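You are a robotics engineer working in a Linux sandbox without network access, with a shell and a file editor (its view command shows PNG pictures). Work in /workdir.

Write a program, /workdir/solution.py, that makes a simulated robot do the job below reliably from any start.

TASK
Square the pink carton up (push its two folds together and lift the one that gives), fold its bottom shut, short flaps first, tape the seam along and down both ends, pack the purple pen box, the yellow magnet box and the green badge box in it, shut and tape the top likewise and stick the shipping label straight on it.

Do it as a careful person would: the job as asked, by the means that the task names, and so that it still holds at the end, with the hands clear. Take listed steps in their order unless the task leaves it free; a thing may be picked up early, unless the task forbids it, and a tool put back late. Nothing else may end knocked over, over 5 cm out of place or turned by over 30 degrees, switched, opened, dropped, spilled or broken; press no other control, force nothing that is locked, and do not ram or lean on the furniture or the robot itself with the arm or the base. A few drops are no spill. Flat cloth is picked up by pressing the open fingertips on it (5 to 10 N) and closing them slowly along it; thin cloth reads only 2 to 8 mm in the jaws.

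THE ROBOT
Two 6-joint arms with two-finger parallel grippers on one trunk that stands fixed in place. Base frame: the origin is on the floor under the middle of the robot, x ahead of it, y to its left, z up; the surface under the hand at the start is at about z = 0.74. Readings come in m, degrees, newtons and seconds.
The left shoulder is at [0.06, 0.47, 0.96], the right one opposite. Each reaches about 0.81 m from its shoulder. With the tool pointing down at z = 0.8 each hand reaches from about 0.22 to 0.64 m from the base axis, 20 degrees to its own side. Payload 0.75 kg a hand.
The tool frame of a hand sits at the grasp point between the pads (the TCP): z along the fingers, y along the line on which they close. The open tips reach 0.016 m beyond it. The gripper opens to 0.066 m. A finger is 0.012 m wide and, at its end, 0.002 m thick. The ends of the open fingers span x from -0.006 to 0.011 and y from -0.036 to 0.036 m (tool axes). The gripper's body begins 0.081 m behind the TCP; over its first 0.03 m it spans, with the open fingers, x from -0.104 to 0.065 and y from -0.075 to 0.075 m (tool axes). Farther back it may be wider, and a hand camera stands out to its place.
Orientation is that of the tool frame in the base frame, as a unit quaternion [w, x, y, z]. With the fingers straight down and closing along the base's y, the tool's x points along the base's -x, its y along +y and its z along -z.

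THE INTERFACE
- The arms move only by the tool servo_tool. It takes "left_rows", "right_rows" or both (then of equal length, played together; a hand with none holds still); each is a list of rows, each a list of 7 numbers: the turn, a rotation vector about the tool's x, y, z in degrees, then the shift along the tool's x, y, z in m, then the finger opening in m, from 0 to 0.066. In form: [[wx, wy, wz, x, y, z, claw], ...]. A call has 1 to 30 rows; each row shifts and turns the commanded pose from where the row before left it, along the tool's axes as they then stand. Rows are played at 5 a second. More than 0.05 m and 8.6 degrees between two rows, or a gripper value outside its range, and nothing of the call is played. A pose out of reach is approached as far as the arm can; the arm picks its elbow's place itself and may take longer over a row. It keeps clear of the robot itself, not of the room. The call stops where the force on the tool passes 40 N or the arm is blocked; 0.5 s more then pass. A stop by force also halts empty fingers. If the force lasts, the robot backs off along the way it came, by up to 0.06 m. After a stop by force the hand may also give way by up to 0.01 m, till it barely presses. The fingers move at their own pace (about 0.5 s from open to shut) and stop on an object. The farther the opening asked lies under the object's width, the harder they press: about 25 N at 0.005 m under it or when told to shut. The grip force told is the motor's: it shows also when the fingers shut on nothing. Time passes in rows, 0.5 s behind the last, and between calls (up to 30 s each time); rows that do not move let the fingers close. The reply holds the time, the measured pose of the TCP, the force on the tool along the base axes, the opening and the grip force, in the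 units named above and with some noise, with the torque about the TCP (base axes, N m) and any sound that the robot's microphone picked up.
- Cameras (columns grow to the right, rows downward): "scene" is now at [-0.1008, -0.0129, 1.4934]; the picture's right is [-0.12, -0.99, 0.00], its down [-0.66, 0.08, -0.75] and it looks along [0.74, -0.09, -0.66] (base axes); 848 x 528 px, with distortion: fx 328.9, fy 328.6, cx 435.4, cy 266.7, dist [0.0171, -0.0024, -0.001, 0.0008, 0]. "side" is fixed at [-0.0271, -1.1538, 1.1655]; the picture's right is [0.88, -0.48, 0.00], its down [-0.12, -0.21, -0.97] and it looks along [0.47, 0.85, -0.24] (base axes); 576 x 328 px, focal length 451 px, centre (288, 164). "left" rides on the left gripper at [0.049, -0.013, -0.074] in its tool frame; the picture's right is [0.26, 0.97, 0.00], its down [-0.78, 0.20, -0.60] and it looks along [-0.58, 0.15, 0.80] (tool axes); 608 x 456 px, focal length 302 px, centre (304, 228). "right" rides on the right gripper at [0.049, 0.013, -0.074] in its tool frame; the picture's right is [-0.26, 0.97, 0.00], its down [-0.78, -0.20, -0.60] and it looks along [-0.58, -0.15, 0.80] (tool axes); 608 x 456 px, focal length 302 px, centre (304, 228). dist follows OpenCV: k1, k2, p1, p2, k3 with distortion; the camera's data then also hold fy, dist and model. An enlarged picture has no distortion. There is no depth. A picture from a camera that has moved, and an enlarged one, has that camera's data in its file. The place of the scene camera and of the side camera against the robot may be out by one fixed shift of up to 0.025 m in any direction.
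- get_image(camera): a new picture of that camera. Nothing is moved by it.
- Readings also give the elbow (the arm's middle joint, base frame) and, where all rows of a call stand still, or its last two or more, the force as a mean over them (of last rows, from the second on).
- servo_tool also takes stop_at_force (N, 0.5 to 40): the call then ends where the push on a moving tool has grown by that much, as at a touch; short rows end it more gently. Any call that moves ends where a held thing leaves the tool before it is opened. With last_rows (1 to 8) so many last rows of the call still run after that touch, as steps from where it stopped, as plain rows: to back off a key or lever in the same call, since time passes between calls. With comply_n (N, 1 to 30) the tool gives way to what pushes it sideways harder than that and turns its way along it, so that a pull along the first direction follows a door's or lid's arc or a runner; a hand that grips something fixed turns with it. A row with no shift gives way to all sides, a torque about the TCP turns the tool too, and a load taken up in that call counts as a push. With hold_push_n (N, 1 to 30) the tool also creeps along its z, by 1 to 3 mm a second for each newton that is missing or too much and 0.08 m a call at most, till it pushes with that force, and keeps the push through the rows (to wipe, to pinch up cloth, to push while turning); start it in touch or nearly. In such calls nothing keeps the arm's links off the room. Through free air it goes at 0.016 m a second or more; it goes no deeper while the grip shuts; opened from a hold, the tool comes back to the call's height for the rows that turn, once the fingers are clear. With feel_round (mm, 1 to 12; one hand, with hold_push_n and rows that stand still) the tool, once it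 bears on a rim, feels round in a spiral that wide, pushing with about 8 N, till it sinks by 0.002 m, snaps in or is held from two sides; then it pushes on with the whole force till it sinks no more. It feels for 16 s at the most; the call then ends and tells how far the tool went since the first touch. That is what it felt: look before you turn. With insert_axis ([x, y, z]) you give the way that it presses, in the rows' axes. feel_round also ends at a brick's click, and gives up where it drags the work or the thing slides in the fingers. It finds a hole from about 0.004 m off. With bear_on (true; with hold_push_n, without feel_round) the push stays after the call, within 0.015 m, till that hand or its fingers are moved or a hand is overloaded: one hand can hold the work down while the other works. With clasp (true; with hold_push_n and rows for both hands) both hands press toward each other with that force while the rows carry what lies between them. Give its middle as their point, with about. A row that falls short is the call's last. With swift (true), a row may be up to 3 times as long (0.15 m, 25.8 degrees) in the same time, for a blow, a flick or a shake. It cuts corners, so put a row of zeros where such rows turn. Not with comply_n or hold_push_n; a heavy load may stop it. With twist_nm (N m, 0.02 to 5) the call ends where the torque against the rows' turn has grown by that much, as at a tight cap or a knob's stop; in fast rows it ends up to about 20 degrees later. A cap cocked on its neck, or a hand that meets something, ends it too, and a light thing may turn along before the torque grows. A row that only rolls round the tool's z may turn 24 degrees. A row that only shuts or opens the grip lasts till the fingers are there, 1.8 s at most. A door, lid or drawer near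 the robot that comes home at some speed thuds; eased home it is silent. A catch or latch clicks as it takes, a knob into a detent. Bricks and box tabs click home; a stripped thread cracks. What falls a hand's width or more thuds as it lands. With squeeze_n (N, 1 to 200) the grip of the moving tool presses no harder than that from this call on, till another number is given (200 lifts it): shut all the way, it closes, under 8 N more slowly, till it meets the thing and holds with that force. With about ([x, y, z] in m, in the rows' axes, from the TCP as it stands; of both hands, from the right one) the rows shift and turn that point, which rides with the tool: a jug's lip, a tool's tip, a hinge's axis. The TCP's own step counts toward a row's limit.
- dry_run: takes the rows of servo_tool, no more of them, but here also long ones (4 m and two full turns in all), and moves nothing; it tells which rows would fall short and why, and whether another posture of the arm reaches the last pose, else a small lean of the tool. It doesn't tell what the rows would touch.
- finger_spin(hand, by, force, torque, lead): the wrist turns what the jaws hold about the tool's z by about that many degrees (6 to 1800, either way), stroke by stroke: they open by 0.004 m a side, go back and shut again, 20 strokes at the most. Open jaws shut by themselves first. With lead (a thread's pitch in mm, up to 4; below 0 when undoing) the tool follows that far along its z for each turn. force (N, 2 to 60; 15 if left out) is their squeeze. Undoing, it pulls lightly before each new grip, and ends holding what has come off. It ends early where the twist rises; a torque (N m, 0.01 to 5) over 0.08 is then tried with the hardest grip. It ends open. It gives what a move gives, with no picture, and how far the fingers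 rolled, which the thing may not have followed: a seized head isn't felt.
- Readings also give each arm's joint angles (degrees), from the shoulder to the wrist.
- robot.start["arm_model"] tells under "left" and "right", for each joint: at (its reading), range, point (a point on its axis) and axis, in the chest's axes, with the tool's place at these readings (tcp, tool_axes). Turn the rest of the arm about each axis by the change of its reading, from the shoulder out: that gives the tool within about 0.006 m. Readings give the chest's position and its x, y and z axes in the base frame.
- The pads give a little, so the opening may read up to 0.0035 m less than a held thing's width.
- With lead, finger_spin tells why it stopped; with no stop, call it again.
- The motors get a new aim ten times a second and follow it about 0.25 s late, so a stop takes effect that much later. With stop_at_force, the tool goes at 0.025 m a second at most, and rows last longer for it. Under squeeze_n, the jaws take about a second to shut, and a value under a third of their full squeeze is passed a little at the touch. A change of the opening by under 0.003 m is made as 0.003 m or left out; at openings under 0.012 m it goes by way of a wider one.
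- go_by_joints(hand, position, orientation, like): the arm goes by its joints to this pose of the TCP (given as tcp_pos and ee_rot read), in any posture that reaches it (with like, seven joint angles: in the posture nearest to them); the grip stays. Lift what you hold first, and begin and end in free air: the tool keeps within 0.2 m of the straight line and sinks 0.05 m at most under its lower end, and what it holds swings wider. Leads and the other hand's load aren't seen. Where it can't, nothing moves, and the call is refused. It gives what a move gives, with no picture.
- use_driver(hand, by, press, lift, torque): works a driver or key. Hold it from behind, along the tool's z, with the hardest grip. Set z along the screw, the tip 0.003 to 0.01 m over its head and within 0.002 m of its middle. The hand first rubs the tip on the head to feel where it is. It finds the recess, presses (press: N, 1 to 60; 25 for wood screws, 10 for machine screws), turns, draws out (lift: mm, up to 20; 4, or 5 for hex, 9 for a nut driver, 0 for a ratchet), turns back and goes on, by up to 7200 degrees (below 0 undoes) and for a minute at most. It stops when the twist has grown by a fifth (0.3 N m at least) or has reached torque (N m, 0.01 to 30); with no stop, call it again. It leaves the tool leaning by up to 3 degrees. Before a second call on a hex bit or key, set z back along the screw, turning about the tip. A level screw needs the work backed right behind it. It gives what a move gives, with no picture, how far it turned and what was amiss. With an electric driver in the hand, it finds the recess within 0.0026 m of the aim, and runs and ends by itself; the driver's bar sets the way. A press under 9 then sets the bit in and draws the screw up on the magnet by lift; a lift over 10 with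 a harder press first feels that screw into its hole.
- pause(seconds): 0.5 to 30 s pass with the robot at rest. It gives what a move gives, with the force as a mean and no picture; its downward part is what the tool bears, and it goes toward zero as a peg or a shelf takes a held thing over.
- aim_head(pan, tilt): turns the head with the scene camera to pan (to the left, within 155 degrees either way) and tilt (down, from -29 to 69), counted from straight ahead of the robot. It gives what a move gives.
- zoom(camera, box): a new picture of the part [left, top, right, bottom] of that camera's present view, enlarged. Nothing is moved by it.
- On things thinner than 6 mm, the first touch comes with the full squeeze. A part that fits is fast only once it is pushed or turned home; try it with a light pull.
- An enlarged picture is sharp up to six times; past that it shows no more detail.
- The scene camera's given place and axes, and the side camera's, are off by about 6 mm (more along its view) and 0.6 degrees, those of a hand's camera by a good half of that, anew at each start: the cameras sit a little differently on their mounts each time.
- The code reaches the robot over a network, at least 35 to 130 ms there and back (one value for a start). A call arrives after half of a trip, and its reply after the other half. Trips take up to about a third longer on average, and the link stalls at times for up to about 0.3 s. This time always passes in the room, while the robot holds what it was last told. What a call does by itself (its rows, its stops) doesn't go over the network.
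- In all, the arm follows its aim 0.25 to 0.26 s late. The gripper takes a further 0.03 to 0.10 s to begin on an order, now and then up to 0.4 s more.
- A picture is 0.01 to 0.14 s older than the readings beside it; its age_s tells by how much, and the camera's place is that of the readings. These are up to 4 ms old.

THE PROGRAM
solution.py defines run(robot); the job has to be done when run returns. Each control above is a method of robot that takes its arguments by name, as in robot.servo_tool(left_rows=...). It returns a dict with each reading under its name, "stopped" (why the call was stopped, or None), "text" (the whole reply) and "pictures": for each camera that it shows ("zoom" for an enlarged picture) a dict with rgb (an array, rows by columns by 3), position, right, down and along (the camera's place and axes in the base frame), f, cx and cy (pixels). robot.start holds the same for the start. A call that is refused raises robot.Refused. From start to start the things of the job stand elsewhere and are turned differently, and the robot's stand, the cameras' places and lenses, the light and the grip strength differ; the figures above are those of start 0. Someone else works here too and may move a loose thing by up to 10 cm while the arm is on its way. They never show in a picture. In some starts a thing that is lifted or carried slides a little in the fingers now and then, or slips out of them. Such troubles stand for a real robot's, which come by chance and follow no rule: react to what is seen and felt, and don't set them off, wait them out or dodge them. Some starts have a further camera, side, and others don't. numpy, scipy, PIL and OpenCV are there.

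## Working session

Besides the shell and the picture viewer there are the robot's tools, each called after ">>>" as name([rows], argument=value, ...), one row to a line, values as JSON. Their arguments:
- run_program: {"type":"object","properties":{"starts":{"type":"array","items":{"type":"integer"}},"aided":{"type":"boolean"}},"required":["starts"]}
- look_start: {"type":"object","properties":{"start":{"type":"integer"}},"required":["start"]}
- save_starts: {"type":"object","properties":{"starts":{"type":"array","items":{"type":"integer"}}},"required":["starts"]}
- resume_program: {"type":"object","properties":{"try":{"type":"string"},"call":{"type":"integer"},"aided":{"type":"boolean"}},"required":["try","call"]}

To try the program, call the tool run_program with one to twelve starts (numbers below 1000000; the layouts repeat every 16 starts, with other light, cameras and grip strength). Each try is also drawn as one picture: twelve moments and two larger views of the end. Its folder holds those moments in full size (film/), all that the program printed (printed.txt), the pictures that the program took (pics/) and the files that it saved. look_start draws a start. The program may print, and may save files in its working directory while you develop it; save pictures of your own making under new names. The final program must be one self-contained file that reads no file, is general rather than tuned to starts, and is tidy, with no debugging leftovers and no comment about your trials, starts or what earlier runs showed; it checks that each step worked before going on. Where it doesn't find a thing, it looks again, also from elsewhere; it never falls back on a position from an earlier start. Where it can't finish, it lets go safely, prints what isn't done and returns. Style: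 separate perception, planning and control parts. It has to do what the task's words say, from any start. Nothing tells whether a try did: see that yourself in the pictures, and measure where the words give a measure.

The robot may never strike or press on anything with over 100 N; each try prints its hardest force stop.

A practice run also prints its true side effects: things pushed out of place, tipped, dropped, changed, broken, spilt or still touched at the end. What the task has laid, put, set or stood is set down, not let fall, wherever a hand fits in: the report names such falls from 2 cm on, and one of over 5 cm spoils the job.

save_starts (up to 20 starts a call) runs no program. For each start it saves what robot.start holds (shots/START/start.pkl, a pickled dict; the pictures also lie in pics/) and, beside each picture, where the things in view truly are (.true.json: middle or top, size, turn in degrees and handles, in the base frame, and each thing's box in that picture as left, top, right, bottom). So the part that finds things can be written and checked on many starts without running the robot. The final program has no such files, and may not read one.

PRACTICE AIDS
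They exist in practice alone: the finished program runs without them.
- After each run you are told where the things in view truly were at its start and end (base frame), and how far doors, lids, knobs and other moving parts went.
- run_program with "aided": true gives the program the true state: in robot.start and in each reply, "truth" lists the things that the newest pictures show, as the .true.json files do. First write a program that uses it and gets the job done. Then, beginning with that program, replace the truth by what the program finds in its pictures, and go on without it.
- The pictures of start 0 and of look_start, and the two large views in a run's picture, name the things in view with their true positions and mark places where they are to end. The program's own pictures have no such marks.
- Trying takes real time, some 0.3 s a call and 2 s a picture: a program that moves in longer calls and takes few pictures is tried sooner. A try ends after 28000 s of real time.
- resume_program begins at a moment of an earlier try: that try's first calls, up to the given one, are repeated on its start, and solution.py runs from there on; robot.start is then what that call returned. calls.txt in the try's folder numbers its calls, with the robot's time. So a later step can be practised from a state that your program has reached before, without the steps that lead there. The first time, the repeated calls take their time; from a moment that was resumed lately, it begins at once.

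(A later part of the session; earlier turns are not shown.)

```bash
cd /workdir; cat dev/plan.py
```

```text
from core import *

# ------------------------------------------------------- the things' shapes

TABLE = 0.74
LENGTH, WIDTH, HEIGHT, FLAP, CARD = 0.24, 0.17, 0.101, 0.085, 0.004
SHORT_HINGE, LONG_HINGE = 0.0465, 0.0515     # from the carton's middle, along its tube
LID = LONG_HINGE + CARD / 2                  # the outside of the shut long flaps
ON_FLAPS, UPRIGHT = TABLE + FLAP + LONG_HINGE, TABLE + LID    # height of the carton's middle
ROLLER = 0.012
BOXES = {'purple': (0.165, 0.036, 0.03), 'yellow': (0.075, 0.05, 0.032), 'green': (0.055, 0.05, 0.036)}
LABEL, FEEDER = (0.114, 0.076), (0.118, 0.12, 0.075)


class Place(namedtuple('Place', 'middle yaw size', defaults=[None])):
    """An upright frame: u along the thing, a across it to the left."""

    @property
    def u(self):
        return along(self.yaw)

    @property
    def a(self):
        return along(self.yaw + 90)

    def at(self, u=0.0, a=0.0, z=0.0):
        return self.middle + self.u * u + self.a * a + Z * z

    def toward(self, other, t):
        return Place(self.middle + (other.middle - self.middle) * t, self.yaw + wrap(other.yaw - self.yaw) * t)

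    def near(self, other, distance, turn, period=360):
        return np.linalg.norm(other.middle - self.middle) < distance and abs(wrap(other.yaw - self.yaw, period)) < turn


# ---------------------------------------------------------------- planning

def tips(point, R, grip=None, push=(0, 0, 0)):
    """The way that puts the fingertips at point."""
    return Way(point - R @ Z * TIP, R, grip, np.array(push, float))


def follow(hand, q, ways):
    """The least room, in degrees, that the joints have along the ways when they begin at q."""
    room = joint_room(q)
    for a, b in zip(ways, ways[1:]):
        steps = 1 + int(max(np.linalg.norm(b.p - a.p) / 0.03, angle_between(a.R, b.R) / 10))
        for t in np.arange(1, steps + 1) / steps:
            after = inverse(hand, a.p + (b.p - a.p) * t, slerp(a.R, b.R, t), q)
            if after is None:
                return -90.0
            room, q = min(room, joint_room(after), 45 - np.abs(after - q).max(), abs(after[4]) - 4), after
    return room


def best_posture(hand, ways):
    """The joints to begin with that leave most room along the ways, and that room."""
    q = inverse(hand, ways[0].p, ways[0].R, np.array([0, 0, 90, 0, 60, 0]))
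    if q is None:
        return None, -90.0
    postures = (q, np.r_[q[:3], wrap(q[3] + 180), -q[4], wrap(q[5] + 180)])
    return max(((q, follow(hand, q, ways)) for q in postures), key=lambda result: min(result[1], 15) + (result[0][4] > 0))


def roomiest(hand, choices):
    """The first of the lists of ways that leaves the joints room enough, or else the one that leaves most."""
    return max(choices, key=lambda ways: min(best_posture(hand, ways)[1], 12))


def lifted(way, by):
    return Way(way.p + by, way.R, way.grip, np.zeros(3))


def plan_retreat(hand, q, back):
    """Back along the fingers, and then up as far as is needed to clear the carton and the arm reaches."""
    p, R = forward(hand, q)
    ways = [Way(p, R)]
    for point in [p - R @ Z * back + Z * 0.01] + [np.r_[(p - R @ Z * back)[:2], z] for z in np.arange(p[2] + 0.06, 1.09, 0.04)]:
        if follow(hand, q, ways + [Way(point, R)]) > 1:
            ways.append(Way(point, R))
    return ways


def flap_point(carton, inward, angle, radius, off=0.0):
    """A point off the outside of the upper flap that shuts toward inward, and the way to push it."""
    long = abs(inward @ carton.a) > 0.5
    hinge = carton.at(z=LONG_HINGE if long else SHORT_HINGE) - inward * ((WIDTH if long else LENGTH) + CARD) / 2
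    normal = inward * cosd(angle) - Z * sind(angle)
    return hinge + (Z * cosd(angle) + inward * sind(angle)) * radius - normal * off, normal


def plan_showing(hand, eye):
    """Postures in which the shut fingers show their point to the eye."""
    s = HANDS[hand]
    for x, y, z, toward, lean in ((0.4, 0.32, 0.85, 180, 20), (0.32, 0.3, 0.93, -70, 80), (0.52, 0.3, 0.87, -90, 45),
                                  (0.42, 0, 0.85, -90, 35), (0.43, -0.01, 0.96, -112, 85), (0.3, 0.05, 1, -95, 45),
                                  (0.36, 0.2, 0.86, 90, 35), (0.46, 0.2, 0.93, -10, 88), (0.3, -0.1, 0.94, -25, 88)):
        point = np.array([x, s * y, z])
        yield tips(point, frame(leaning(along(s * toward), lean) @ Z, x=eye - point), SHUT)


def outline(place, step=0.01):
    """Points round a thing's footprint."""
    us, across = (np.linspace(-s / 2, s / 2, int(s / step) + 2) for s in place.size[:2])
    return np.array([place.at(u, a) for u in us for a in across if u in us[[0, -1]] or a in across[[0, -1]]])


def distance_to(points, places):
    """How far the nearest of the points lies from the things' footprints."""
    return min(np.linalg.norm(np.maximum(np.abs((points - place.middle) @ np.array([place.u, place.a]).T)
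                                         - np.array(place.size[:2]) / 2, 0), axis=1).min() for place in places)


def plan_box_grip(box, pitch, roll=0.0, above=0.0, grip=None):
    """The fingertips on both long sides of a box."""
    return tips(box.at(z=above), rot(box.u, roll) @ leaning(box.u, pitch), grip)


def choose_box_grip(box, others, pitch):
    """The box's frame turned to suit the left hand, and the hand's pitch and roll: as near to upright as it reaches."""
    best = None
    for turn in range(0, 360, 90 if box.size[0] < OPEN - 0.01 else 180):
        place = box._replace(yaw=wrap(box.yaw + turn))
        crowded = max(0, 0.015 - distance_to(np.array([place.at(u, a) for u in (-0.012, 0.012) for a in (-0.045, 0.045)]), others))
        for more in (0, 8, -8, 16, -16, 24, -24, 36, -36):
            for roll in (0, 5, -5, 10, -10, 20, -20):
                ways = [plan_box_grip(place, pitch + more, roll, above) for above in (0.09, 0)]
                cost = abs(more) + 3 * abs(roll) + abs(wrap(place.yaw + 30)) / 10 + 4000 * crowded + 15 * (turn % 180 > 0)
                if (best is None or cost < best[0]) and best_posture('left', ways)[1] > 8:
                    best = cost, place, pitch + more, roll
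    require(best is not None, 'a box is out of reach')
    return best[1:]


def plan_parking(box, others):
    """The nearest free place to the left of the work."""
    places = [Place(np.array([x, y, box.middle[2]]), -15, box.size) for x in (0.38, 0.42, 0.46, 0.5) for y in np.arange(0.27, 0.43, 0.025)]

    def cost(place):
        crowded = max(0, 0.045 - distance_to(outline(place), others))
        return np.linalg.norm(place.middle - box.middle) + 20 * crowded + 5 * max(0, 0.36 - place.at(-box.size[0] / 2)[0])
    return min(places, key=cost)


def plan_drag(flat, goal, hand):
    """A hand comes down on the flat carton, draws it to goal and rises again."""
    def ways(u, z, swing, lean):
        def on(place, above, push=(0, 0, 0)):
            return tips(place.at(u, 0, z + above), leaning(along(place.yaw + swing), lean), OPEN, push)
        pull = 3 * unit(goal.at(u) - flat.at(u)) - Z * 9
        return [on(flat, 0.09), on(flat, 0.015), on(flat, 0, -Z * 9), *(on(flat.toward(goal, t), 0, pull) for t in (0.1, 0.4, 0.7, 1)),
                on(goal, 0, -Z * 6), on(goal, 0.003), on(goal, 0.09)]
    if hand == 'right':
        return ways(0.2, 0.015, 90, 12)
    return roomiest(hand, (ways(-0.075, 0.011, swing, lean) for swing, lean in ((25, 30), (45, 33), (60, 36), (60, 42))))


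def plan_fold(flat, hand, point, lean, push=(0, 0, 0)):
    """Both fingers of a hand against a fold, with the edge of their flanks at point."""
    s = HANDS[hand]
    R = frame(s * flat.u * sind(lean) - Z * cosd(lean), x=-flat.u)
    p = point - R @ fold_contact(hand)
    lowest = min((p + R @ [x, 0, TIP])[2] for x in (-0.005, 0.01))
    return Way(p + Z * max(0, TABLE - lowest), R, OPEN, np.array(push, float))


def fold_contact(hand):
    """Where a fold meets the fingers' flanks, in the tool's axes."""
    return np.array([-0.005, 0, 0.013] if hand == 'left' else [0.011, 0, 0.008])


def plan_corner(flat, fold, angle, push):
    """The right hand's flanks over the corner that rises as the tube opens to angle from its left fold."""
    lean, up = np.interp(angle, (30, 75, 92), (4, -18, -38)), np.interp(angle, (30, 92), (0, 0.012))
    corner = fold + flat.u * (LENGTH + CARD) + (flat.u * cosd(angle) + Z * sind(angle)) * (WIDTH + CARD)
    way = plan_fold(flat, 'right', corner, lean, push)
    return way._replace(p=way.p - way.R @ [0.31 * up, 0, -up])


def plan_pinch(carton, hand, flare, lean, grip=None, out=0.0, force=0.0):
    """A hand round the edge of the long flap of its side, with the flap turned outward by flare."""
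    s = HANDS[hand]
    point, normal = flap_point(carton, -s * carton.a, -flare, FLAP - 0.024)
    R = rot(carton.u, -s * (3 + 0.45 * min(flare, 20))) @ leaning(carton.u, lean)
    return tips(point - carton.u * 0.07 + carton.a * s * out, R, grip, -normal * force)


def plan_carry(carton, goal, hand, flare, bend):
    """A hand's ways to pinch its flap, to draw the carton to goal, and to bend the flap outward and let go."""
    def stages(lean):
        take = plan_pinch(carton, hand, flare, lean)
        draw = [lifted(plan_pinch(carton.toward(goal, t), hand, flare, lean), Z * 0.004) for t in np.linspace(0, 1, 5)]
        bent = [plan_pinch(goal, hand, angle, lean, 0.03, 0.013, angle / 14) for angle in (25, 50) if bend]
        free = plan_pinch(goal, hand, 22 if bend else flare, lean, 0.05)
        return ([lifted(take, Z * 0.05)._replace(grip=OPEN), take], draw + [plan_pinch(goal, hand, flare, lean)],
                bent, [free, lifted(free, Z * 0.05)])
    return max(map(stages, (30, 34, 38, 42) if hand == 'left' else (-5, -15)), key=lambda s: best_posture(hand, sum(s, []))[1])


def plan_short_flap(carton, hand, last):
    """From outside the short flap at the hand's end to well past shut, with the fingers' ends square to it at first."""
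    inward, ways = HANDS[hand] * carton.u, []
    for angle, radius, lean, swing, off, force in (
            (0, 0.066, 74, 0, 0.035, 0), (3, 0.066, 74, 0, 0.004, 1), (30, 0.064, 62, 0, 0.004, 3), (55, 0.058, 46, 0, 0.004, 4),
            (90, 0.05, 28, -10, 0.005, 4), (120, 0.047, 14, -20, 0.008, 4), (last, 0.047, 5, -20, 0.011, 4)):
        point, normal = flap_point(carton, inward, angle, radius, off)
        ways.append(tips(point, leaning(rot(Z, swing) @ inward, lean), 0.025, normal * force))
    return ways


def plan_long_flap(carton, hand, stances):
    inward, ways = -HANDS[hand] * carton.a, []
    for angle, radius, lean, off, force in stances:
        point, normal = flap_point(carton, inward, angle, radius, off)
        swing = np.interp(angle, (30, 90), (4, 14)) if hand == 'left' else max(0, -22 - carton.yaw) + np.interp(angle, (0, 30, 55), (0, 4, 0))
        ways.append(tips(point - carton.u * (0.005 if hand == 'left' else 0.02), leaning(rot(Z, swing) @ inward, lean), 0.04, normal * force))
    return ways


def plan_hold(carton, stances):
    """The left hand's fingertips over the carton's top, leaning in from its near end or, swung round, from its side."""
    return [tips(carton.at(u, a, LID + z), leaning(along(carton.yaw - swing), lean), grip, -Z * force)
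            for u, a, z, swing, lean, grip, force in stances]


def plan_wedge(carton):
    """The fingers' flanks lie over the near short flap's hinge, which keeps that flap down and the carton in place."""
    above, near, down = plan_hold(carton, [(-0.1, 0.028, z, 8, 58, 0.014, 0) for z in (0.1, 0.03)] + [(-0.093, 0.028, -0.002, 8, 58, 0.014, 0)])
    return [above, near] + [down._replace(push=-Z * 9 - carton.u * 1.5 - carton.a * brace) for brace in (0, 1, 1.5, 1, 0)]


def plan_back_stop(carton):
    """Close to the left long flap's hinge the left hand takes up the push on the right one."""
    return plan_long_flap(carton, 'left', [(0, 0.1, 80, 0.075, 0), (0, 0.034, 86, 0.04, 0), (0, 0.034, 86, 0.012, 0.3)] + [
        (0, radius, 86, 0.006, force) for radius, force in ((0.031, 2.5), (0.03, 3.9), (0.03, 2.6), (0.03, 0.5))])


def plan_first_flap(carton):
    return plan_long_flap(carton, 'right', [(0, 0.1, 80, 0.075, 0), (0, 0.068, 88, 0.06, 0), (0, 0.068, 88, 0.04, 0), (0, 0.065, 84, 0.005, 2.5),
                                            (30, 0.062, 62, 0.005, 4.5), (55, 0.06, 45, 0.004, 4.5), (90, 0.058, 29, 0.003, 13)])


def plan_climb(carton):
    """From the wedge over the left long flap."""
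    return plan_hold(carton, [(-0.105, 0.03, 0.04, 8, 52, 0.014, 0), (-0.11, 0.06, 0.115, 35, 34, 0.04, 0), (-0.03, 0.15, 0.115, 75, 55, 0.04, 0)])


def plan_second_flap(carton):
    return plan_long_flap(carton, 'left', [(0, 0.069, 86, 0.055, 0), (0, 0.069, 82, 0.006, 1.5), (30, 0.067, 65, 0.005, 4),
                                           (55, 0.063, 57, 0.005, 4.5), (90, 0.058, 52, 0.004, 7)])


def plan_straddle(carton):
    """The left hand presses both long flaps down, a finger on each side of the seam."""
    return plan_long_flap(carton, 'left', [(60, 0.06, 55, 0.012, 0)]) + plan_hold(carton, [
        (-0.04, 0.06, 0.075, 60, 46, OPEN, 0), (-0.06, 0.035, 0.08, 35, 34, OPEN, 0), (-0.075, 0.01, 0.075, 10, 46, OPEN, 0),
        (-0.075, 0.006, 0.035, 10, 48, OPEN, 1), (-0.075, 0, 0.004, 10, 48, OPEN, 11)])


def plan_side_hold(carton):
    """The left hand keeps the carton in place, beside the tape's track."""
    return plan_hold(carton, [(-0.075, 0, 0.025, 10, 48, 0.02, 0), (-0.06, 0.066, 0.03, 35, 36, 0.012, 0),
                              (-0.01, 0.066, 0.025, 62, 48, 0.012, 0), (-0.01, 0.066, 0.003, 62, 48, 0.012, 13)])


def plan_clasp(middle, axis, half, turn, hand, tilt, force=0.0):
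    """A hand on the wall that lies half from the middle along axis, rolled about the axis by turn."""
    inward = HANDS[hand] * axis
    R = rot(np.cross(Z, inward), tilt) @ rot(axis, turn) @ leaning(inward, 90)
    return tips(middle - inward * half, R, 0.05, inward * force)


def plan_stand_up(tube, goal):
    """The left hand pinches the lying tube's upper long flap, and swings the tube onto its top flaps."""
    def ways(swing, side):
        def on(share, turn, bend, above=0.0, back=0.0, grip=None):
            place = tube.toward(goal, share)
            body, flap = rot(place.u, -turn), rot(place.u, bend - turn)
            height = TABLE + (LONG_HINGE + FLAP) * sind(turn) + (WIDTH / 2 + CARD) * cosd(turn)
            hinge = np.r_[place.middle[:2], height + above] + body @ (Z * (WIDTH + CARD) / 2 - place.a * LONG_HINGE)
            R = flap @ frame(along(place.yaw + 90 - swing), y=side * Z)
            return tips(hinge - place.u * 0.045 - flap @ place.a * (FLAP - 0.024) - R @ Z * back, R, grip)
        return [on(0, 0, -8, 0.06, 0.06, OPEN), on(0, 0, -5, 0, 0.05), on(0, 0, -4),
                on(0, 8, 0, 0.012), on(0.1, 28, 2, 0.02), on(0.3, 50, 2, 0.02), on(0.65, 70, 2, 0.02), on(1, 90, 2, 0.018),
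                on(1, 90, 0, -0.002), on(1, 90, 0, grip=0.04), on(1, 90, 0, 0, 0.06)]
    return roomiest('left', (ways(swing, side) for swing in (15, 24, 32) for side in (1, -1)))


def plan_turn_over(carton, goal, hand):
    """Clasp the carton by its long walls, and turn it onto its bottom."""
    half, first, last = WIDTH / 2 + CARD, carton.at(z=-0.012), goal.at(z=0.012)
    high, turn = carton.toward(goal, 0.5), 180 if hand == 'left' else 155
    high = Place(np.r_[high.middle[:2], 0.96], high.yaw)
    return [plan_clasp(*step[:4], hand, *step[4:]) for step in (
        (first + Z * 0.12, -carton.a, half + 0.06, turn, 15), (first, -carton.a, half + 0.025, turn, 10),
        (first, -carton.a, half, turn, 10, 6), (first + Z * 0.04, -carton.a, half, turn, 5, 6),
        *((high.middle, -high.a, half, turn - done, 0, 6) for done in (0, 60, 120, 180)),
        (last + Z * 0.025, -goal.a, half, turn - 180, 17, 6), (last, -goal.a, half, turn - 180, 20, 6),
        (last, -goal.a, half + 0.03, turn - 180, 20), (last + Z * 0.15, -goal.a, half + 0.07, turn - 180, 25))]


PACKING = {'purple': (-0.033, -0.04, 5, -22), 'yellow': (-0.056, 0.032, -7, 17), 'green': (0.018, 0.032, 12, 17)}


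def plan_packing(carton, name, size, above, force=0.0):
    """The left hand with a box over its place in the carton, leaning so as to clear the flaps."""
    u, a, pitch, roll = PACKING[name]
    _, width, height = size
    rest = 2 * CARD - LID + (height * cosd(roll) + width * abs(sind(roll))) / 2
    u, pitch = np.interp(above, (0.02, 0.07), (u, u / 3)), np.interp(above, (0.02, 0.11), (pitch, max(pitch, 3)))
    roll = np.interp(above, (0.11, 0.21), (roll, min(roll, -8)))
    return plan_box_grip(Place(carton.at(u, a, rest), carton.yaw), pitch, roll, above)._replace(push=-Z * force)


GUN_GRIP, GUN_MASS, GUN_WEIGHT = np.array([-0.2, 0.033, -0.004]), np.array([-0.12, 0.045, 0]), 4.5
GUN_ROLL = np.array([-0.107, 0.0615, 0])
GUN_FLEX = 8.5    # degrees by which the handle yields in the fingers, per N m
GRIP_AXES = frame([cosd(92), 0, -sind(92)], x=X)


class Hold(namedtuple('Hold', 'grip axes')):
    """The gun's grip point and its axes (x from the handle to the roller, y toward the blade) in the tool's axes."""

    @property
    def roller(self):
        return self.grip - self.axes @ GUN_GRIP

    def moved(self, aside, swing):
        return Hold(self.grip + self.axes @ Z * aside, self.axes @ rot(Y, swing))


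FRESH_HOLD = Hold(np.zeros(3), GRIP_AXES.T @ rot(Z, -2))


def plan_gun_lift(gun):
    """From above the lying gun to its handle, and on till it stands upright on its roller."""
    lying = rot(Z, gun.yaw)
    grip = Way(gun.middle + lying @ GUN_GRIP, lying @ rot(X, 8) @ GRIP_AXES, 0.05, np.zeros(3))
    end, raised = -Z * 0.026, []
    for roll, pitch, yaw, up in ((18, 10, -10, 0), (40, 16, -25, 0), (70, 24, -40, 0.001), (88, 30, -48, 0.003), (90, 35, -52, 0.07)):
        R = rot(Z, yaw) @ lying @ rot(Y, pitch) @ rot(X, roll)
        raised.append(Way(gun.middle + end + Z * (up + ROLLER * sind(roll)) + R @ (GUN_GRIP - end), R @ GRIP_AXES, SHUT, np.zeros(3)))
    return [lifted(grip, Z * 0.12), lifted(grip, Z * 0.035), grip], raised


def gun_flex(axes, push):
    """The turn of the gun in the fingers, in its own axes, under its weight and a push of its roller."""
    torque = np.cross(GUN_MASS - GUN_GRIP, axes.T @ -Z * GUN_WEIGHT) + np.cross(-GUN_GRIP, axes.T @ -np.asarray(push, float))
    return rot(Z, GUN_FLEX * torque[2])


def gun_axes(travel, tilt):
    """The gun upright, its handle leaning by tilt toward the way of travel."""
    return frame(np.cross(Z, travel), x=-Z * cosd(tilt) - travel * sind(tilt))


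def gun_way(hold, roller, travel, tilt, push=(0, 0, 0)):
    """The way that puts the gun's roller at a point."""
    axes = gun_axes(travel, tilt)
    R = axes @ gun_flex(axes, push).T @ hold.axes.T
    return Way(roller + axes @ GUN_GRIP - R @ hold.grip, R, SHUT, np.array(push, float))


def held_gun(hold, p, R, push):
    """The roller and the axes of the gun in a tool at p, R."""
    unloaded = R @ hold.axes
    axes = unloaded @ gun_flex(unloaded, push)
    return p + R @ hold.grip - axes @ GUN_GRIP, axes


def plan_tape(carton, hold, u, z, tilt, along_push=0.0, down=0.0, a=0.0):
    return gun_way(hold, carton.at(u, a, LID + z), -carton.u, tilt, carton.u * along_push - Z * down)


def plan_gun_approach(carton, hold):
    """Low over the table, round the carton's corner to its far end."""
    low = TABLE + 0.06 - carton.at(z=LID)[2]
    return [plan_tape(carton, hold, 0.19, low, tilt, a=a) for a, tilt in ((-0.2, 30), (-0.13, 0))] + [plan_tape(carton, hold, 0.19, -0.045, -15, a=-0.13)]


def plan_gun_return(carton, hold, roller):
    """The gun's ways to get clear of the carton, and those toward its place."""
    u, a, z = np.array([carton.u, carton.a, Z]) @ (roller - carton.at(z=LID))
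    beside = plan_tape(carton, hold, 0.19, TABLE + 0.06 - carton.at(z=LID)[2], 30, a=-0.2)
    if u > LENGTH / 2 or a < -WIDTH / 2:
        return [plan_tape(carton, hold, 0.19, z, -5, a=min(a, side)) for side in (0, -0.13)], [beside]
    past = [plan_tape(carton, hold, 0.14, 0.04, 30, a=-0.15), beside]
    if u > -0.1:
        return [plan_tape(carton, hold, u, 0.05, np.interp(u, (-0.09, 0.1), (45, 12)))], past
    over = plan_tape(carton, hold, -0.05, 0.06, 25)
    return ([plan_tape(carton, hold, *stance) for stance in ((-0.155, z, 42), (-0.18, max(z, -0.02), 42), (-0.18, 0.05, 35))],
            [over._replace(R=rot(carton.u, 16) @ over.R)] + past)


def plan_far_look(carton):
    """The right hand's camera looks at the carton's far end."""
    points = (carton.at(u, a, LID + 0.025) for u, a in ((0.225, -0.11), (0.205, -0.125), (0.19, -0.145)))
    return roomiest('right', ([Way(point, leaning(unit((carton.at(LENGTH / 2) - point) * [1, 1, 0]), 0), OPEN)] for point in points))


def plan_label_grip(label, u, z, tilt, grip=None):
    """The left hand's fingertips above and under a label, u from its near end."""
    return tips(label.at(u - LABEL[0] / 2, 0, z), frame(label.u * cosd(tilt) - Z * sind(tilt), x=-label.a), grip)


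def plan_peeling(label):
    """The ways to the end of the label that stands out from its feeder, and those that lift it off."""
    return ([plan_label_grip(label, u, z, 18, 0.03) for u, z in ((-0.04, 0.08), (-0.03, 0), (0.012, 0))],
            [plan_label_grip(label, u, z, 18) for u, z in ((0.012, 0.03), (0, 0.08), (-0.06, 0.14))])


def label_spot(carton):
    return Place(carton.at(0, -0.039, LID), carton.yaw)


def plan_laying(carton):
    """The drooping label's free end touches down first; then the hand sinks, lets go and draws back."""
    return [plan_label_grip(label_spot(carton), *stance) for stance in (
        (0.03, 0.15, 18), (0.03, 0.08, 18), (0.03, 0.056, 18), (0.02, 0.035, 22), (0.015, 0.012, 28),
        (0.015, 0.016, 28, 0.016), (-0.03, 0.025, 28), (-0.05, 0.12, 35))]


def plan_smoothing(label, u, above, force=0.0):
    return tips(label.at(u, 0, above), leaning(label.u, -15), 0.045, -Z * force)
```

```bash
cd /workdir; cat dev/vision.py
```

```text
from plan import *

from scipy.ndimage import binary_fill_holes
from scipy.optimize import least_squares

# -------------------------------------------------------------- perception

POINT = np.array([0.003, 0, TIP])    # the middle of the shut fingers' ends, in the tool's axes
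COLOURS = {'pink': (350, 21, 0.17), 'purple': (269, 24, 0.22), 'yellow': (48, 9, 0.3), 'green': (116, 30, 0.22),
           'orange': (28, 10, 0.5), 'teal': (183, 16, 0.33)}    # hue, its spread, least saturation


class View:
    """A picture with its colours balanced, and the camera that took it."""

    def __init__(self, picture, white, correction=np.zeros(6)):
        self.position = picture['position'] + correction[:3]
        self.axes = turned(correction[3:]) @ np.array([picture['right'], picture['down'], picture['along']])
        self.f, self.centre = picture['f'], np.array([picture['cx'], picture['cy']])
        self.rgb = cv2.GaussianBlur(picture['rgb'].astype(np.float32), (0, 0), 1.0) / np.float32(white)
        hue, saturation, self.value = cv2.split(cv2.cvtColor(self.rgb, cv2.COLOR_RGB2HSV))
        self.masks = {name: (np.abs(wrap(hue - middle)) < spread) & (saturation > least) & (saturation * self.value > 0.06)
                      for name, (middle, spread, least) in COLOURS.items()}
        self.coloured = np.any(list(self.masks.values()), axis=0)
        self.dark = (self.value < 0.45) & ~self.coloured
        self.plain = ~self.coloured & ~self.dark

    def project(self, points):
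        local = (np.asarray(points) - self.position) @ self.axes.T
        return self.centre + self.f * local[..., :2] / np.maximum(local[..., 2:], 0.02)

    def on_level(self, pixels, z):
        """Where the pixels' rays meet the height z."""
        rays = np.c_[(np.asarray(pixels) - self.centre) / self.f, np.ones(len(pixels))] @ self.axes
        return self.position + rays * (z - self.position[2]) / np.minimum(rays[:, 2:], -1e-3)

    def pixel_size(self, point):
        return (point - self.position) @ self.axes[2] / self.f

    def cover(self, solids):
        """The pixels that convex solids take up."""
        canvas = np.zeros(self.value.shape, np.uint8)
        for points in solids:
            cv2.fillConvexPoly(canvas, cv2.convexHull(np.int32(self.project(points) * 16)), 1, shift=4)
        return canvas

    def layer(self, colour, behind=False):
        """Where a colour is seen, and where it would be: the plain background, or that behind, shows round it."""
        _, parts, statistics, _ = cv2.connectedComponentsWithStats(np.uint8(self.masks[colour]))
        areas = np.r_[0, statistics[1:, cv2.CC_STAT_AREA]]
        mask = (areas > areas.max() / 12)[parts]
        enclosed = binary_fill_holes(cv2.morphologyEx(np.uint8(mask), cv2.MORPH_CLOSE, np.ones((9, 9))))
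        return mask, mask | (self.plain | behind) & ~enclosed


def blobs(mask, least=30):
    """The outlines of a mask's parts, the largest first."""
    outlines = cv2.findContours(np.uint8(mask), cv2.RETR_EXTERNAL, cv2.CHAIN_APPROX_NONE)[0]
    return sorted((o[:, 0] for o in outlines if cv2.contourArea(o) > least), key=cv2.contourArea, reverse=True)


def filled_in(outline, shape):
    return cv2.fillConvexPoly(np.zeros(shape, np.uint8), cv2.convexHull(outline), 1) > 0


def rectangle(points):
    """The smallest rectangle round points on one level, with u along its longer side, and its sides."""
    middle, sides, angle = cv2.minAreaRect(np.float32(points[:, :2]))
    return Place(np.r_[middle, points[0, 2]], wrap(angle + 90 * (sides[1] > sides[0]), 180)), sorted(sides, reverse=True)


def fit(view, layers, model, guess, spread, grains):
    """Make the outlines of model(values), a list of solids for each layer, match the picture, from coarse to fine.

    Gives the values, and the share of the model's visible area that does not match.
    """
    guess, spread = np.array(guess, float), np.array(spread, float)
    corners = np.vstack(sum(model(guess), []))
    size, pixels = view.pixel_size(corners.mean(0)), view.project(corners)
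    low = np.maximum(pixels.min(0) - 0.05 / size, 0).astype(int)
    high = np.maximum(pixels.max(0) + 0.05 / size, low + 1).astype(int)
    window = np.s_[low[1]:high[1], low[0]:high[0]]
    seen, known = (np.float32([layer[k][window] for layer in layers]) for k in (0, 1))
    if min(seen.shape[1:]) * size < 0.04:
        return guess, 1.0

    def drawn(x):
        return np.float32([view.cover(solids)[window] for solids in model(guess + x * spread)]) * known

    def residuals(x, grain):
        scale = min(1, size / grain)
        small = [cv2.GaussianBlur(cv2.resize(image, None, fx=scale, fy=scale, interpolation=cv2.INTER_AREA), (0, 0), 1)
                 for image in drawn(x) - seen]
        return np.r_[np.ravel(small) * 0.25 * (grain / 0.002) ** 1.2, x]

    x = np.zeros(len(guess))
    reach = [np.abs(view.project(np.vstack(sum(model(guess + step), []))) - pixels).max() * size for step in np.diag(spread / 10)]
    for grain in grains:
        steps = np.diag(np.minimum(0.05 * grain / np.maximum(reach, 1e-6), 1))
        now = residuals(x, grain)
        for _ in range(8):
            slopes = np.array([(residuals(x + step, grain) - residuals(x - step, grain)) / (2 * step.sum()) for step in steps])
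            change = -np.linalg.solve(slopes @ slopes.T, slopes @ now)
            trials = [(x + change * share, residuals(x + change * share, grain)) for share in (0.4, 1, 2)]
            best, after = min(trials, key=lambda trial: trial[1] @ trial[1])
            if after @ after > 0.998 * (now @ now):
                break
            x, now = best, after
    model_area = drawn(x)
    return guess + x * spread, np.abs(model_area - seen).sum() / max(model_area.sum(), 1)


# the things' shapes as lists of convex solids

def block(middle, axes, size):
    return np.array([middle + axes @ (np.multiply([x, y, z], size) / 2) for x in (-1, 1) for y in (-1, 1) for z in (-1, 1)])


def drum(middle, axes, radius, length):
    return np.array([middle + axes @ (along(angle) * radius + Z * z) for angle in range(0, 360, 15) for z in (-length / 2, length / 2)])


def carton_solids(eye, middle, u, v, shear, flaps, others):
    """A tube and its flaps' faces toward the eye: those at one end stand at the given angles, the others all alike."""
    across, axis, body, faces = u * cosd(shear) + v * sind(shear), np.cross(u, v), [], []
    normal = np.cross(across, axis)
    walls = {'left': (across * WIDTH, v, u, LENGTH, LONG_HINGE), 'right': (-across * WIDTH, -v, u, LENGTH, LONG_HINGE),
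             'far': (u * LENGTH, normal, across, WIDTH, SHORT_HINGE), 'near': (-u * LENGTH, -normal, across, WIDTH, SHORT_HINGE)}
    for name, (offset, out, side, length, hinge) in walls.items():
        for end, angle in ((axis, flaps.get(name, 0)), (-axis, others)):
            crease, outside = middle + (offset + out * CARD) / 2 + end * hinge, out * cosd(angle) + end * sind(angle)
            body += [crease + (out * CARD + side * length * s) / 2 for s in (-1, 1)]
            start = crease + outside * np.sign((eye - crease) @ outside) * CARD / 2
            faces.append(np.array([start + side * s * (length - CARD) / 2 + (end * cosd(angle) - out * sind(angle)) * r
                                   for s in (-1, 1) for r in (-CARD / 2, FLAP)]))
    return [np.array(body)] + faces


def gun_solids(roller, axes):
    """The orange parts, roll and tape, and the teal ones, hub and handle."""
    roll = roller + axes @ GUN_ROLL
    web = np.vstack([drum(roller, axes, ROLLER, 0.048), block(roll + axes @ [-0.009, -0.051, 0], axes, np.array([0, 0, 0.048]))])
    return [[drum(roll, axes, 0.054, 0.048), web],
            [drum(roll, axes, 0.036, 0.05), block(roller + axes @ [-0.235, 0.033, 0], axes, np.array([0.12, 0.024, 0.036]))]]


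# finding things in a view

def find_fingertips(view, p, R):
    """The pixel of the shut fingers' point, by the match of their dark wedge; None if it does not stand out."""
    def wedge(length):
        return [[p + R @ [POINT[0] + x * (0.006 + 0.2 * back), y * (0.0012 + 0.33 * back), TIP - back]
                 for back in (0, length) for x in (-1, 1) for y in (-1, 1)]]

    tip = view.project(p + R @ POINT)
    size = view.pixel_size(p)
    inside, band = view.cover(wedge(0.014)), int(0.012 / size) | 1
    outside = cv2.dilate(inside, cv2.getStructuringElement(cv2.MORPH_ELLIPSE, (band, band))) > view.cover(wedge(0.04))
    if not inside.any():
        return None
    x, y, w, h = cv2.boundingRect(np.uint8(outside) | inside)
    template = np.float32(inside / inside.sum() - outside / outside.sum())[y:y + h, x:x + w]
    scores = cv2.matchTemplate(np.clip((0.85 - view.value) / 0.3, 0, 1) * ~view.coloured, template, cv2.TM_CCORR)
    rows, columns = np.indices(scores.shape)
    _, best, _, at = cv2.minMaxLoc(scores * (np.hypot(columns - x, rows - y) * size < 0.08))
    return tip + at - [x, y] if best > 0.68 else None


def calibration(sightings):
    """The camera's shift and turn, and each arm's joint offsets, that bring the fingertips onto their pixels."""
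    spread = np.array([0.015] * 3 + [0.5] * 3 + [1, 0.3, 0.5, 2.5, 2, 0] * 2)

    def split(x):
        camera, *offsets = np.split(x * spread, 3)
        return camera, dict(zip(HANDS, offsets))

    def misses(x):
        camera, offsets = split(x)
        for view, hand, q, pixel in sightings:
            p, R = forward(hand, q + offsets[hand])
            local = turned(camera[3:]) @ view.axes @ (p + R @ POINT - view.position - camera[:3])
            yield local[:2] - (pixel - view.centre) / view.f * local[2]

    while all(sum(hand == sighting[1] for sighting in sightings) >= 5 for hand in HANDS):
        x = least_squares(lambda x: np.r_[np.ravel(list(misses(x))) / 0.001, x], np.zeros(len(spread))).x
        off = np.linalg.norm(list(misses(x)), axis=1)
        if off.max() < 0.003:
            return split(x)
        sightings = sightings[:off.argmax()] + sightings[off.argmax() + 1:]
    return None


def table_white(picture):
    """The colour of the table, which stands for grey: the commonest of the light and pale ones."""
    samples = cv2.resize(np.float32(picture['rgb']), (32, 20), interpolation=cv2.INTER_AREA).reshape(-1, 3) + 1
    samples = samples[samples.max(1) > 0.45 * np.percentile(samples.max(1), 90)]
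    paleness = samples.min(1) / samples.max(1)
    samples = samples[paleness > 0.85 * np.percentile(paleness, 85)]
    looks = np.log(samples) - np.log(samples).mean(1, keepdims=True) * 0.75
    alike = np.abs(looks[:, None] - looks).max(2) < 0.04
    return np.median(samples[alike[alike.sum(1).argmax()]], axis=0)


def find_table_edge(view):
    """How far ahead the table begins."""
    xs = np.arange(0.2, 0.45, 0.002)
    pixels = np.float32(view.project([[[x, y, TABLE] for x in xs] for y in np.linspace(-0.45, 0.4, 40)]))
    grey = cv2.remap(np.float32(view.plain & (view.value > 0.88)), pixels, None, cv2.INTER_NEAREST).mean(0)
    return xs[np.argmax(grey > grey.max() / 2)] if grey.max() > 0.25 else None


def on_table(view, mask, z):
    """The mask's parts, largest first, as points on a level; those beyond the work's part of the table are left out."""
    for outline in blobs(cv2.morphologyEx(np.uint8(mask), cv2.MORPH_CLOSE, np.ones((3, 3)))):
        points = view.on_level(outline, z)
        if 0.22 < points[:, 0].mean() < 0.82 and abs(points[:, 1].mean()) < 0.75:
            yield outline, points


def find_box(view, name):
    """A box's place and its size as it lies, on its bottom or on a side."""
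    length, width, height = BOXES[name]
    pixels = [outline for outline, _ in on_table(view, view.masks[name], TABLE + height / 2)]
    if not pixels:
        return None
    near = [p for p in pixels if np.linalg.norm(p.mean(0) - pixels[0].mean(0)) * view.pixel_size(X / 2 + Z * TABLE) < length]
    whole = filled_in(np.vstack(near), view.value.shape)
    first = rectangle(view.on_level(np.vstack(near), TABLE + height / 2))[0]
    layers, results = [(whole, whole | view.plain)], []
    for k, size in enumerate(([length, width, height], [length, height, width], [width, height, length])):
        for turn in (0, 45, 90, 135) if length < 0.1 else (0,):
            (x, y, yaw), misfit = fit(view, layers, lambda v: [[block([v[0], v[1], TABLE + size[2] / 2], rot(Z, v[2]), size)]],
                                      [*first.middle[:2], first.yaw + turn], [0.02, 0.02, 40], (0.003, 0.001))
            results.append((misfit + 0.03 * (k > 0), Place(np.array([x, y, TABLE + size[2] / 2]), wrap(yaw, 180), size)))
        if min(misfit for misfit, _ in results) < 0.07:
            break
    misfit, box = min(results, key=lambda result: result[0])
    return box if misfit < 0.25 else None


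def find_label(view, ground, z):
    """The bright label that lies level at the height z, within the outline of a mask."""
    for outline, points in on_table(view, ground, z):
        within = filled_in(outline, view.value.shape)
        paper = cv2.morphologyEx(np.uint8(within & view.plain & (view.value > 0.8)), cv2.MORPH_CLOSE, np.ones((5, 5)))
        for inner, points in on_table(view, cv2.morphologyEx(paper, cv2.MORPH_OPEN, np.ones((7, 7))), z):
            first, sides = rectangle(points)
            if abs(sides[0] - LABEL[0]) < 0.025 and abs(sides[1] - LABEL[1]) < 0.03:
                (x, y, yaw), misfit = fit(view, [(cv2.fillPoly(np.zeros_like(paper), [inner], 1), within)],
                                          lambda v: [[block([v[0], v[1], z], rot(Z, v[2]), [*LABEL, 0])]],
                                          [*first.middle[:2], first.yaw], [0.02, 0.02, 20], (0.003, 0.001))
                if misfit < 0.15:
                    return Place(np.array([x, y, z]), wrap(yaw, 180))
    return None


def find_fed_label(view):
    feeder = cv2.morphologyEx(np.uint8((view.value < 0.62) & ~view.coloured), cv2.MORPH_OPEN, np.ones((3, 3)))
    return find_label(view, feeder, TABLE + FEEDER[2])


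def gun_layers(view):
    return [view.layer(colour, view.masks['pink']) for colour in ('orange', 'teal')]


def find_lying_gun(view):
    """The roller and the axes of the gun that lies on one of its sides."""
    level = TABLE + 0.029
    roll = next((points.mean(0) for _, points in on_table(view, view.masks['orange'], level) if 0.09 < min(rectangle(points)[1]) < 0.15), None)
    handle = next((points.mean(0) for _, points in on_table(view, view.masks['teal'], level) if 0.1 < max(rectangle(points)[1]) < 0.17), None)
    if roll is None or handle is None:
        return None
    results = []
    for side in (0, 180):
        def pose(v):
            axes = rot(Z, v[2]) @ rot(X, side)
            return np.array([v[0], v[1], level]) - axes @ GUN_ROLL, axes
        values, misfit = fit(view, gun_layers(view), lambda v: gun_solids(*pose(v)),
                             [*roll[:2], heading(roll - handle) - 12 * cosd(side)], [0.02, 0.02, 10], (0.005, 0.0015))
        results.append((misfit, pose(values)))
    misfit, gun = min(results, key=lambda result: result[0])
    print('   gun misfit', [round(r[0], 2) for r in results])  # dev
    return gun if misfit < 0.4 else None


def find_held_gun(view, hold, p, R, push):
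    """How the gun sits in a tool at p, R: it may have swung round the line on which the fingers close."""
    def solids(v):
        return gun_solids(*held_gun(hold.moved(*v), p, R, push))
    values, misfit = fit(view, gun_layers(view), solids, [0, 0], [0.002, 8], (0.012, 0.005, 0.002))
    print('   held', np.round(values[0] * 1000), np.round(values[1], 1), round(misfit, 2))  # dev
    return hold.moved(*values) if misfit < 0.7 else None


def pink_middle(view, z):
    return next((points.mean(0) for outline, points in on_table(view, view.masks['pink'], z) if max(rectangle(points)[1]) > 0.15), None)


def find_tube(view):
    """The misfit of a carton that lies on a long wall, its place, and how far it has opened."""
    middle, results = pink_middle(view, TABLE + 0.06), []
    if middle is None:
        return None

    def place(v):
        return Place(np.array([v[0], v[1], TABLE + CARD + WIDTH / 2 * sind(v[3])]), v[2])
    for yaw, shear in ((-90, 85), (-90, 15), (-65, 10), (-90, 45), (-65, 85), (-115, 85), (-115, 10), (-40, 85)):
        values, misfit = fit(view, [view.layer('pink')], lambda v: [carton_solids(view.position, place(v).middle, place(v).u, Z, v[3], {}, 0)],
                             [*middle[:2], yaw, shear], [0.05, 0.05, 20, 30], (0.015, 0.006, 0.002))
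        results.append((misfit, place(values), values[3]))
        if misfit < 0.025:
            break
    print('   tube', [(round(float(r[0]), 3), round(r[2])) for r in results])  # dev
    best = min(results, key=lambda result: result[0])
    return best if best[0] < 0.12 else None


def find_carton(view, guess, flaps):
    """The misfit of a carton that stands as high as guess, its place, and the angles of its upper flaps."""
    height, layers, results = guess.middle[2], [view.layer('pink')], []
    spread = [0.03, 0.03, 15, 3 if height > UPRIGHT else 0.3, 12, 12, 12, 12]

    def solids(v):
        carton = Place(np.array([v[0], v[1], height]), v[2])
        return [carton_solids(view.position, carton.middle, carton.u, carton.a, v[3], dict(zip(flaps, v[4:])), 0 if height > UPRIGHT else 90)]

    middle = pink_middle(view, height)
    if middle is None:
        return None
    for start, turn in [(guess.middle, 0)] + [(middle, turn) for turn in (0, 30, -30, 60, -60, 90)]:
        values, misfit = fit(view, layers, solids, [*start[:2], wrap(guess.yaw + turn + 45, 180) - 45, 90, *flaps.values()], spread, (0.012, 0.005))
        for k in range(4, 8):
            for angle in (-20, 0, 30, 55, 90):
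                trial, less = fit(view, layers, solids, np.r_[values[:k], angle, values[k + 1:]], spread, ())
                if less < misfit - 0.005:
                    values, misfit = trial, less
        results.append(fit(view, layers, solids, values, spread, (0.005, 0.002)))
        if results[-1][1] < 0.08:
            break
    values, misfit = min(results, key=lambda result: result[1])
    print('   carton', [round(float(r[1]), 3) for r in results], np.round(values[:2] * 1000), np.round(values[2:]))  # dev
    carton = Place(np.r_[values[:2], height], values[2], (LENGTH + 2 * CARD, WIDTH + 2 * CARD))
    return (misfit, carton, dict(zip(flaps, values[4:]))) if misfit < 0.12 else None


def find_standing(view, guess, flaps):
    """The place of a carton that stands on its flaps; False if it is lying."""
    standing = find_carton(view, guess, flaps)
    lying = None if standing and standing[0] < 0.03 else find_tube(view)
    if standing and (not lying or standing[0] < lying[0]):
        return standing[1]
    return False if lying else None


def shows_taped_top(view):
    """Whether a strip of tape lies on top of a carton that stands on its flaps."""
    return any(max(rectangle(points)[1]) > 0.2 for _, points in on_table(view, view.masks['orange'], ON_FLAPS + LID))


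def find_packed(view, carton, name):
    """True if the box shows in the carton's mouth; else its place on the table."""
    mouth = view.cover([block(carton.at(z=LID + FLAP / 2), rot(Z, carton.yaw), [LENGTH, WIDTH, FLAP])]) > 0
    inside, area = view.masks[name] & mouth, view.pixel_size(carton.middle) ** 2
    if cv2.morphologyEx(np.uint8(inside), cv2.MORPH_OPEN, np.ones((3, 3))).sum() * area > max(4e-5, view.masks[name].sum() * area / 2):
        return True
    return find_box(view, name)


def taped(view, points):
    """For each row of points, whether it lies under tape."""
    return cv2.remap(np.uint8(view.masks['orange']), np.float32(view.project(points)), None, cv2.INTER_NEAREST).mean(1) > 0.6


def measure_seam(view, carton):
    """The share of the seam that lies under tape."""
    return taped(view, [[carton.at(u, a, LID) for a in np.linspace(-0.015, 0.015, 7)] for u in np.arange(-0.112, 0.113, 0.004)]).mean()


def measure_leg(view, carton, end):
    """How far the tape runs down the far (1) or the near (-1) end."""
    depths = np.arange(0.014, 0.08, 0.002)
    rows = taped(view, [[carton.at(end * (LENGTH / 2 + CARD), a, LID - down) for a in np.linspace(-0.015, 0.015, 7)] for down in depths])
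    return depths[0] + 0.002 * np.argmin(np.r_[rows, False])


class Eyes:
    """Finds things with the head's camera and, where that fails, from elsewhere."""

    WHOLE = (np.array([0.48, -0.08, TABLE]), 0.38)
    OPEN_FLAPS = {'left': -15, 'right': -15, 'near': 0, 'far': 0}

    def __init__(self, arms):
        self.arms, self.correction, self.pan = arms, np.zeros(6), None

    def turn_head(self, pan):
        if pan != self.pan:
            self.arms.call('aim_head', pan=pan, tilt=50)
            self.pan, self.overview = pan, self.arms.call('get_image', camera='scene')['pictures']['scene']

    def zoom(self, point, half):
        """A picture that reaches half above and below a point."""
        whole = View(self.overview, 255, self.correction)
        size = np.array(whole.value.shape[::-1])
        reach = size * min(half / whole.pixel_size(point) / size[1], 0.49)
        middle = np.clip(whole.project(point), reach, size - reach)
        return self.arms.call('zoom', camera='scene', box=np.int32([middle - reach, middle + reach]).ravel().tolist())['pictures']['zoom']

    def view(self, point, half):
        self.turn_head(0)
        return View(self.zoom(point, half), self.white, self.correction)

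    def hand_view(self, hand):
        arm = self.arms[hand]
        picture, (p, R) = self.arms.call('get_image', camera=hand)['pictures'][hand], forward(hand, arm.q - arm.offset)
        placed = {key: arm.R @ R.T @ picture[key] for key in ('right', 'down', 'along')}
        return View({**picture, **placed, 'position': arm.p + arm.R @ R.T @ (picture['position'] - p)}, table_white(picture))

    def views(self, point, half):
        yield self.view(point, half)
        for pan in (0, 20, -20):
            self.turn_head(pan)
            yield View(self.zoom(*self.WHOLE), self.white, self.correction)
        yield from map(self.hand_view, HANDS)

    def find(self, what, finder, point=WHOLE[0], half=WHOLE[1]):
        found = next((found for found in map(finder, self.views(point, half)) if found is not None), None)
        require(found is not None, f'the {what} is not to be seen')
        return found

    def balance(self):
        self.turn_head(0)
        self.white = table_white(self.zoom(*self.WHOLE))

    def sighting(self, hand):
        """The view and the pixel of a hand's shut fingertips, with its joints as they read."""
        arm = self.arms[hand]
        view = self.view(arm.tip, 0.11)
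        pixel = find_fingertips(view, arm.p, arm.R)
        return [] if pixel is None else [(view, hand, arm.q, pixel)]

    def boxes(self, names):
        view = self.view(*self.WHOLE)
        return {name: find_box(view, name) or self.find(f'{name} box', lambda view: find_box(view, name)) for name in names}

    def carton(self, guess, flaps):
        return self.find('carton', lambda view: find_carton(view, guess, flaps), guess.at(z=0.01), 0.22)[1:]
```

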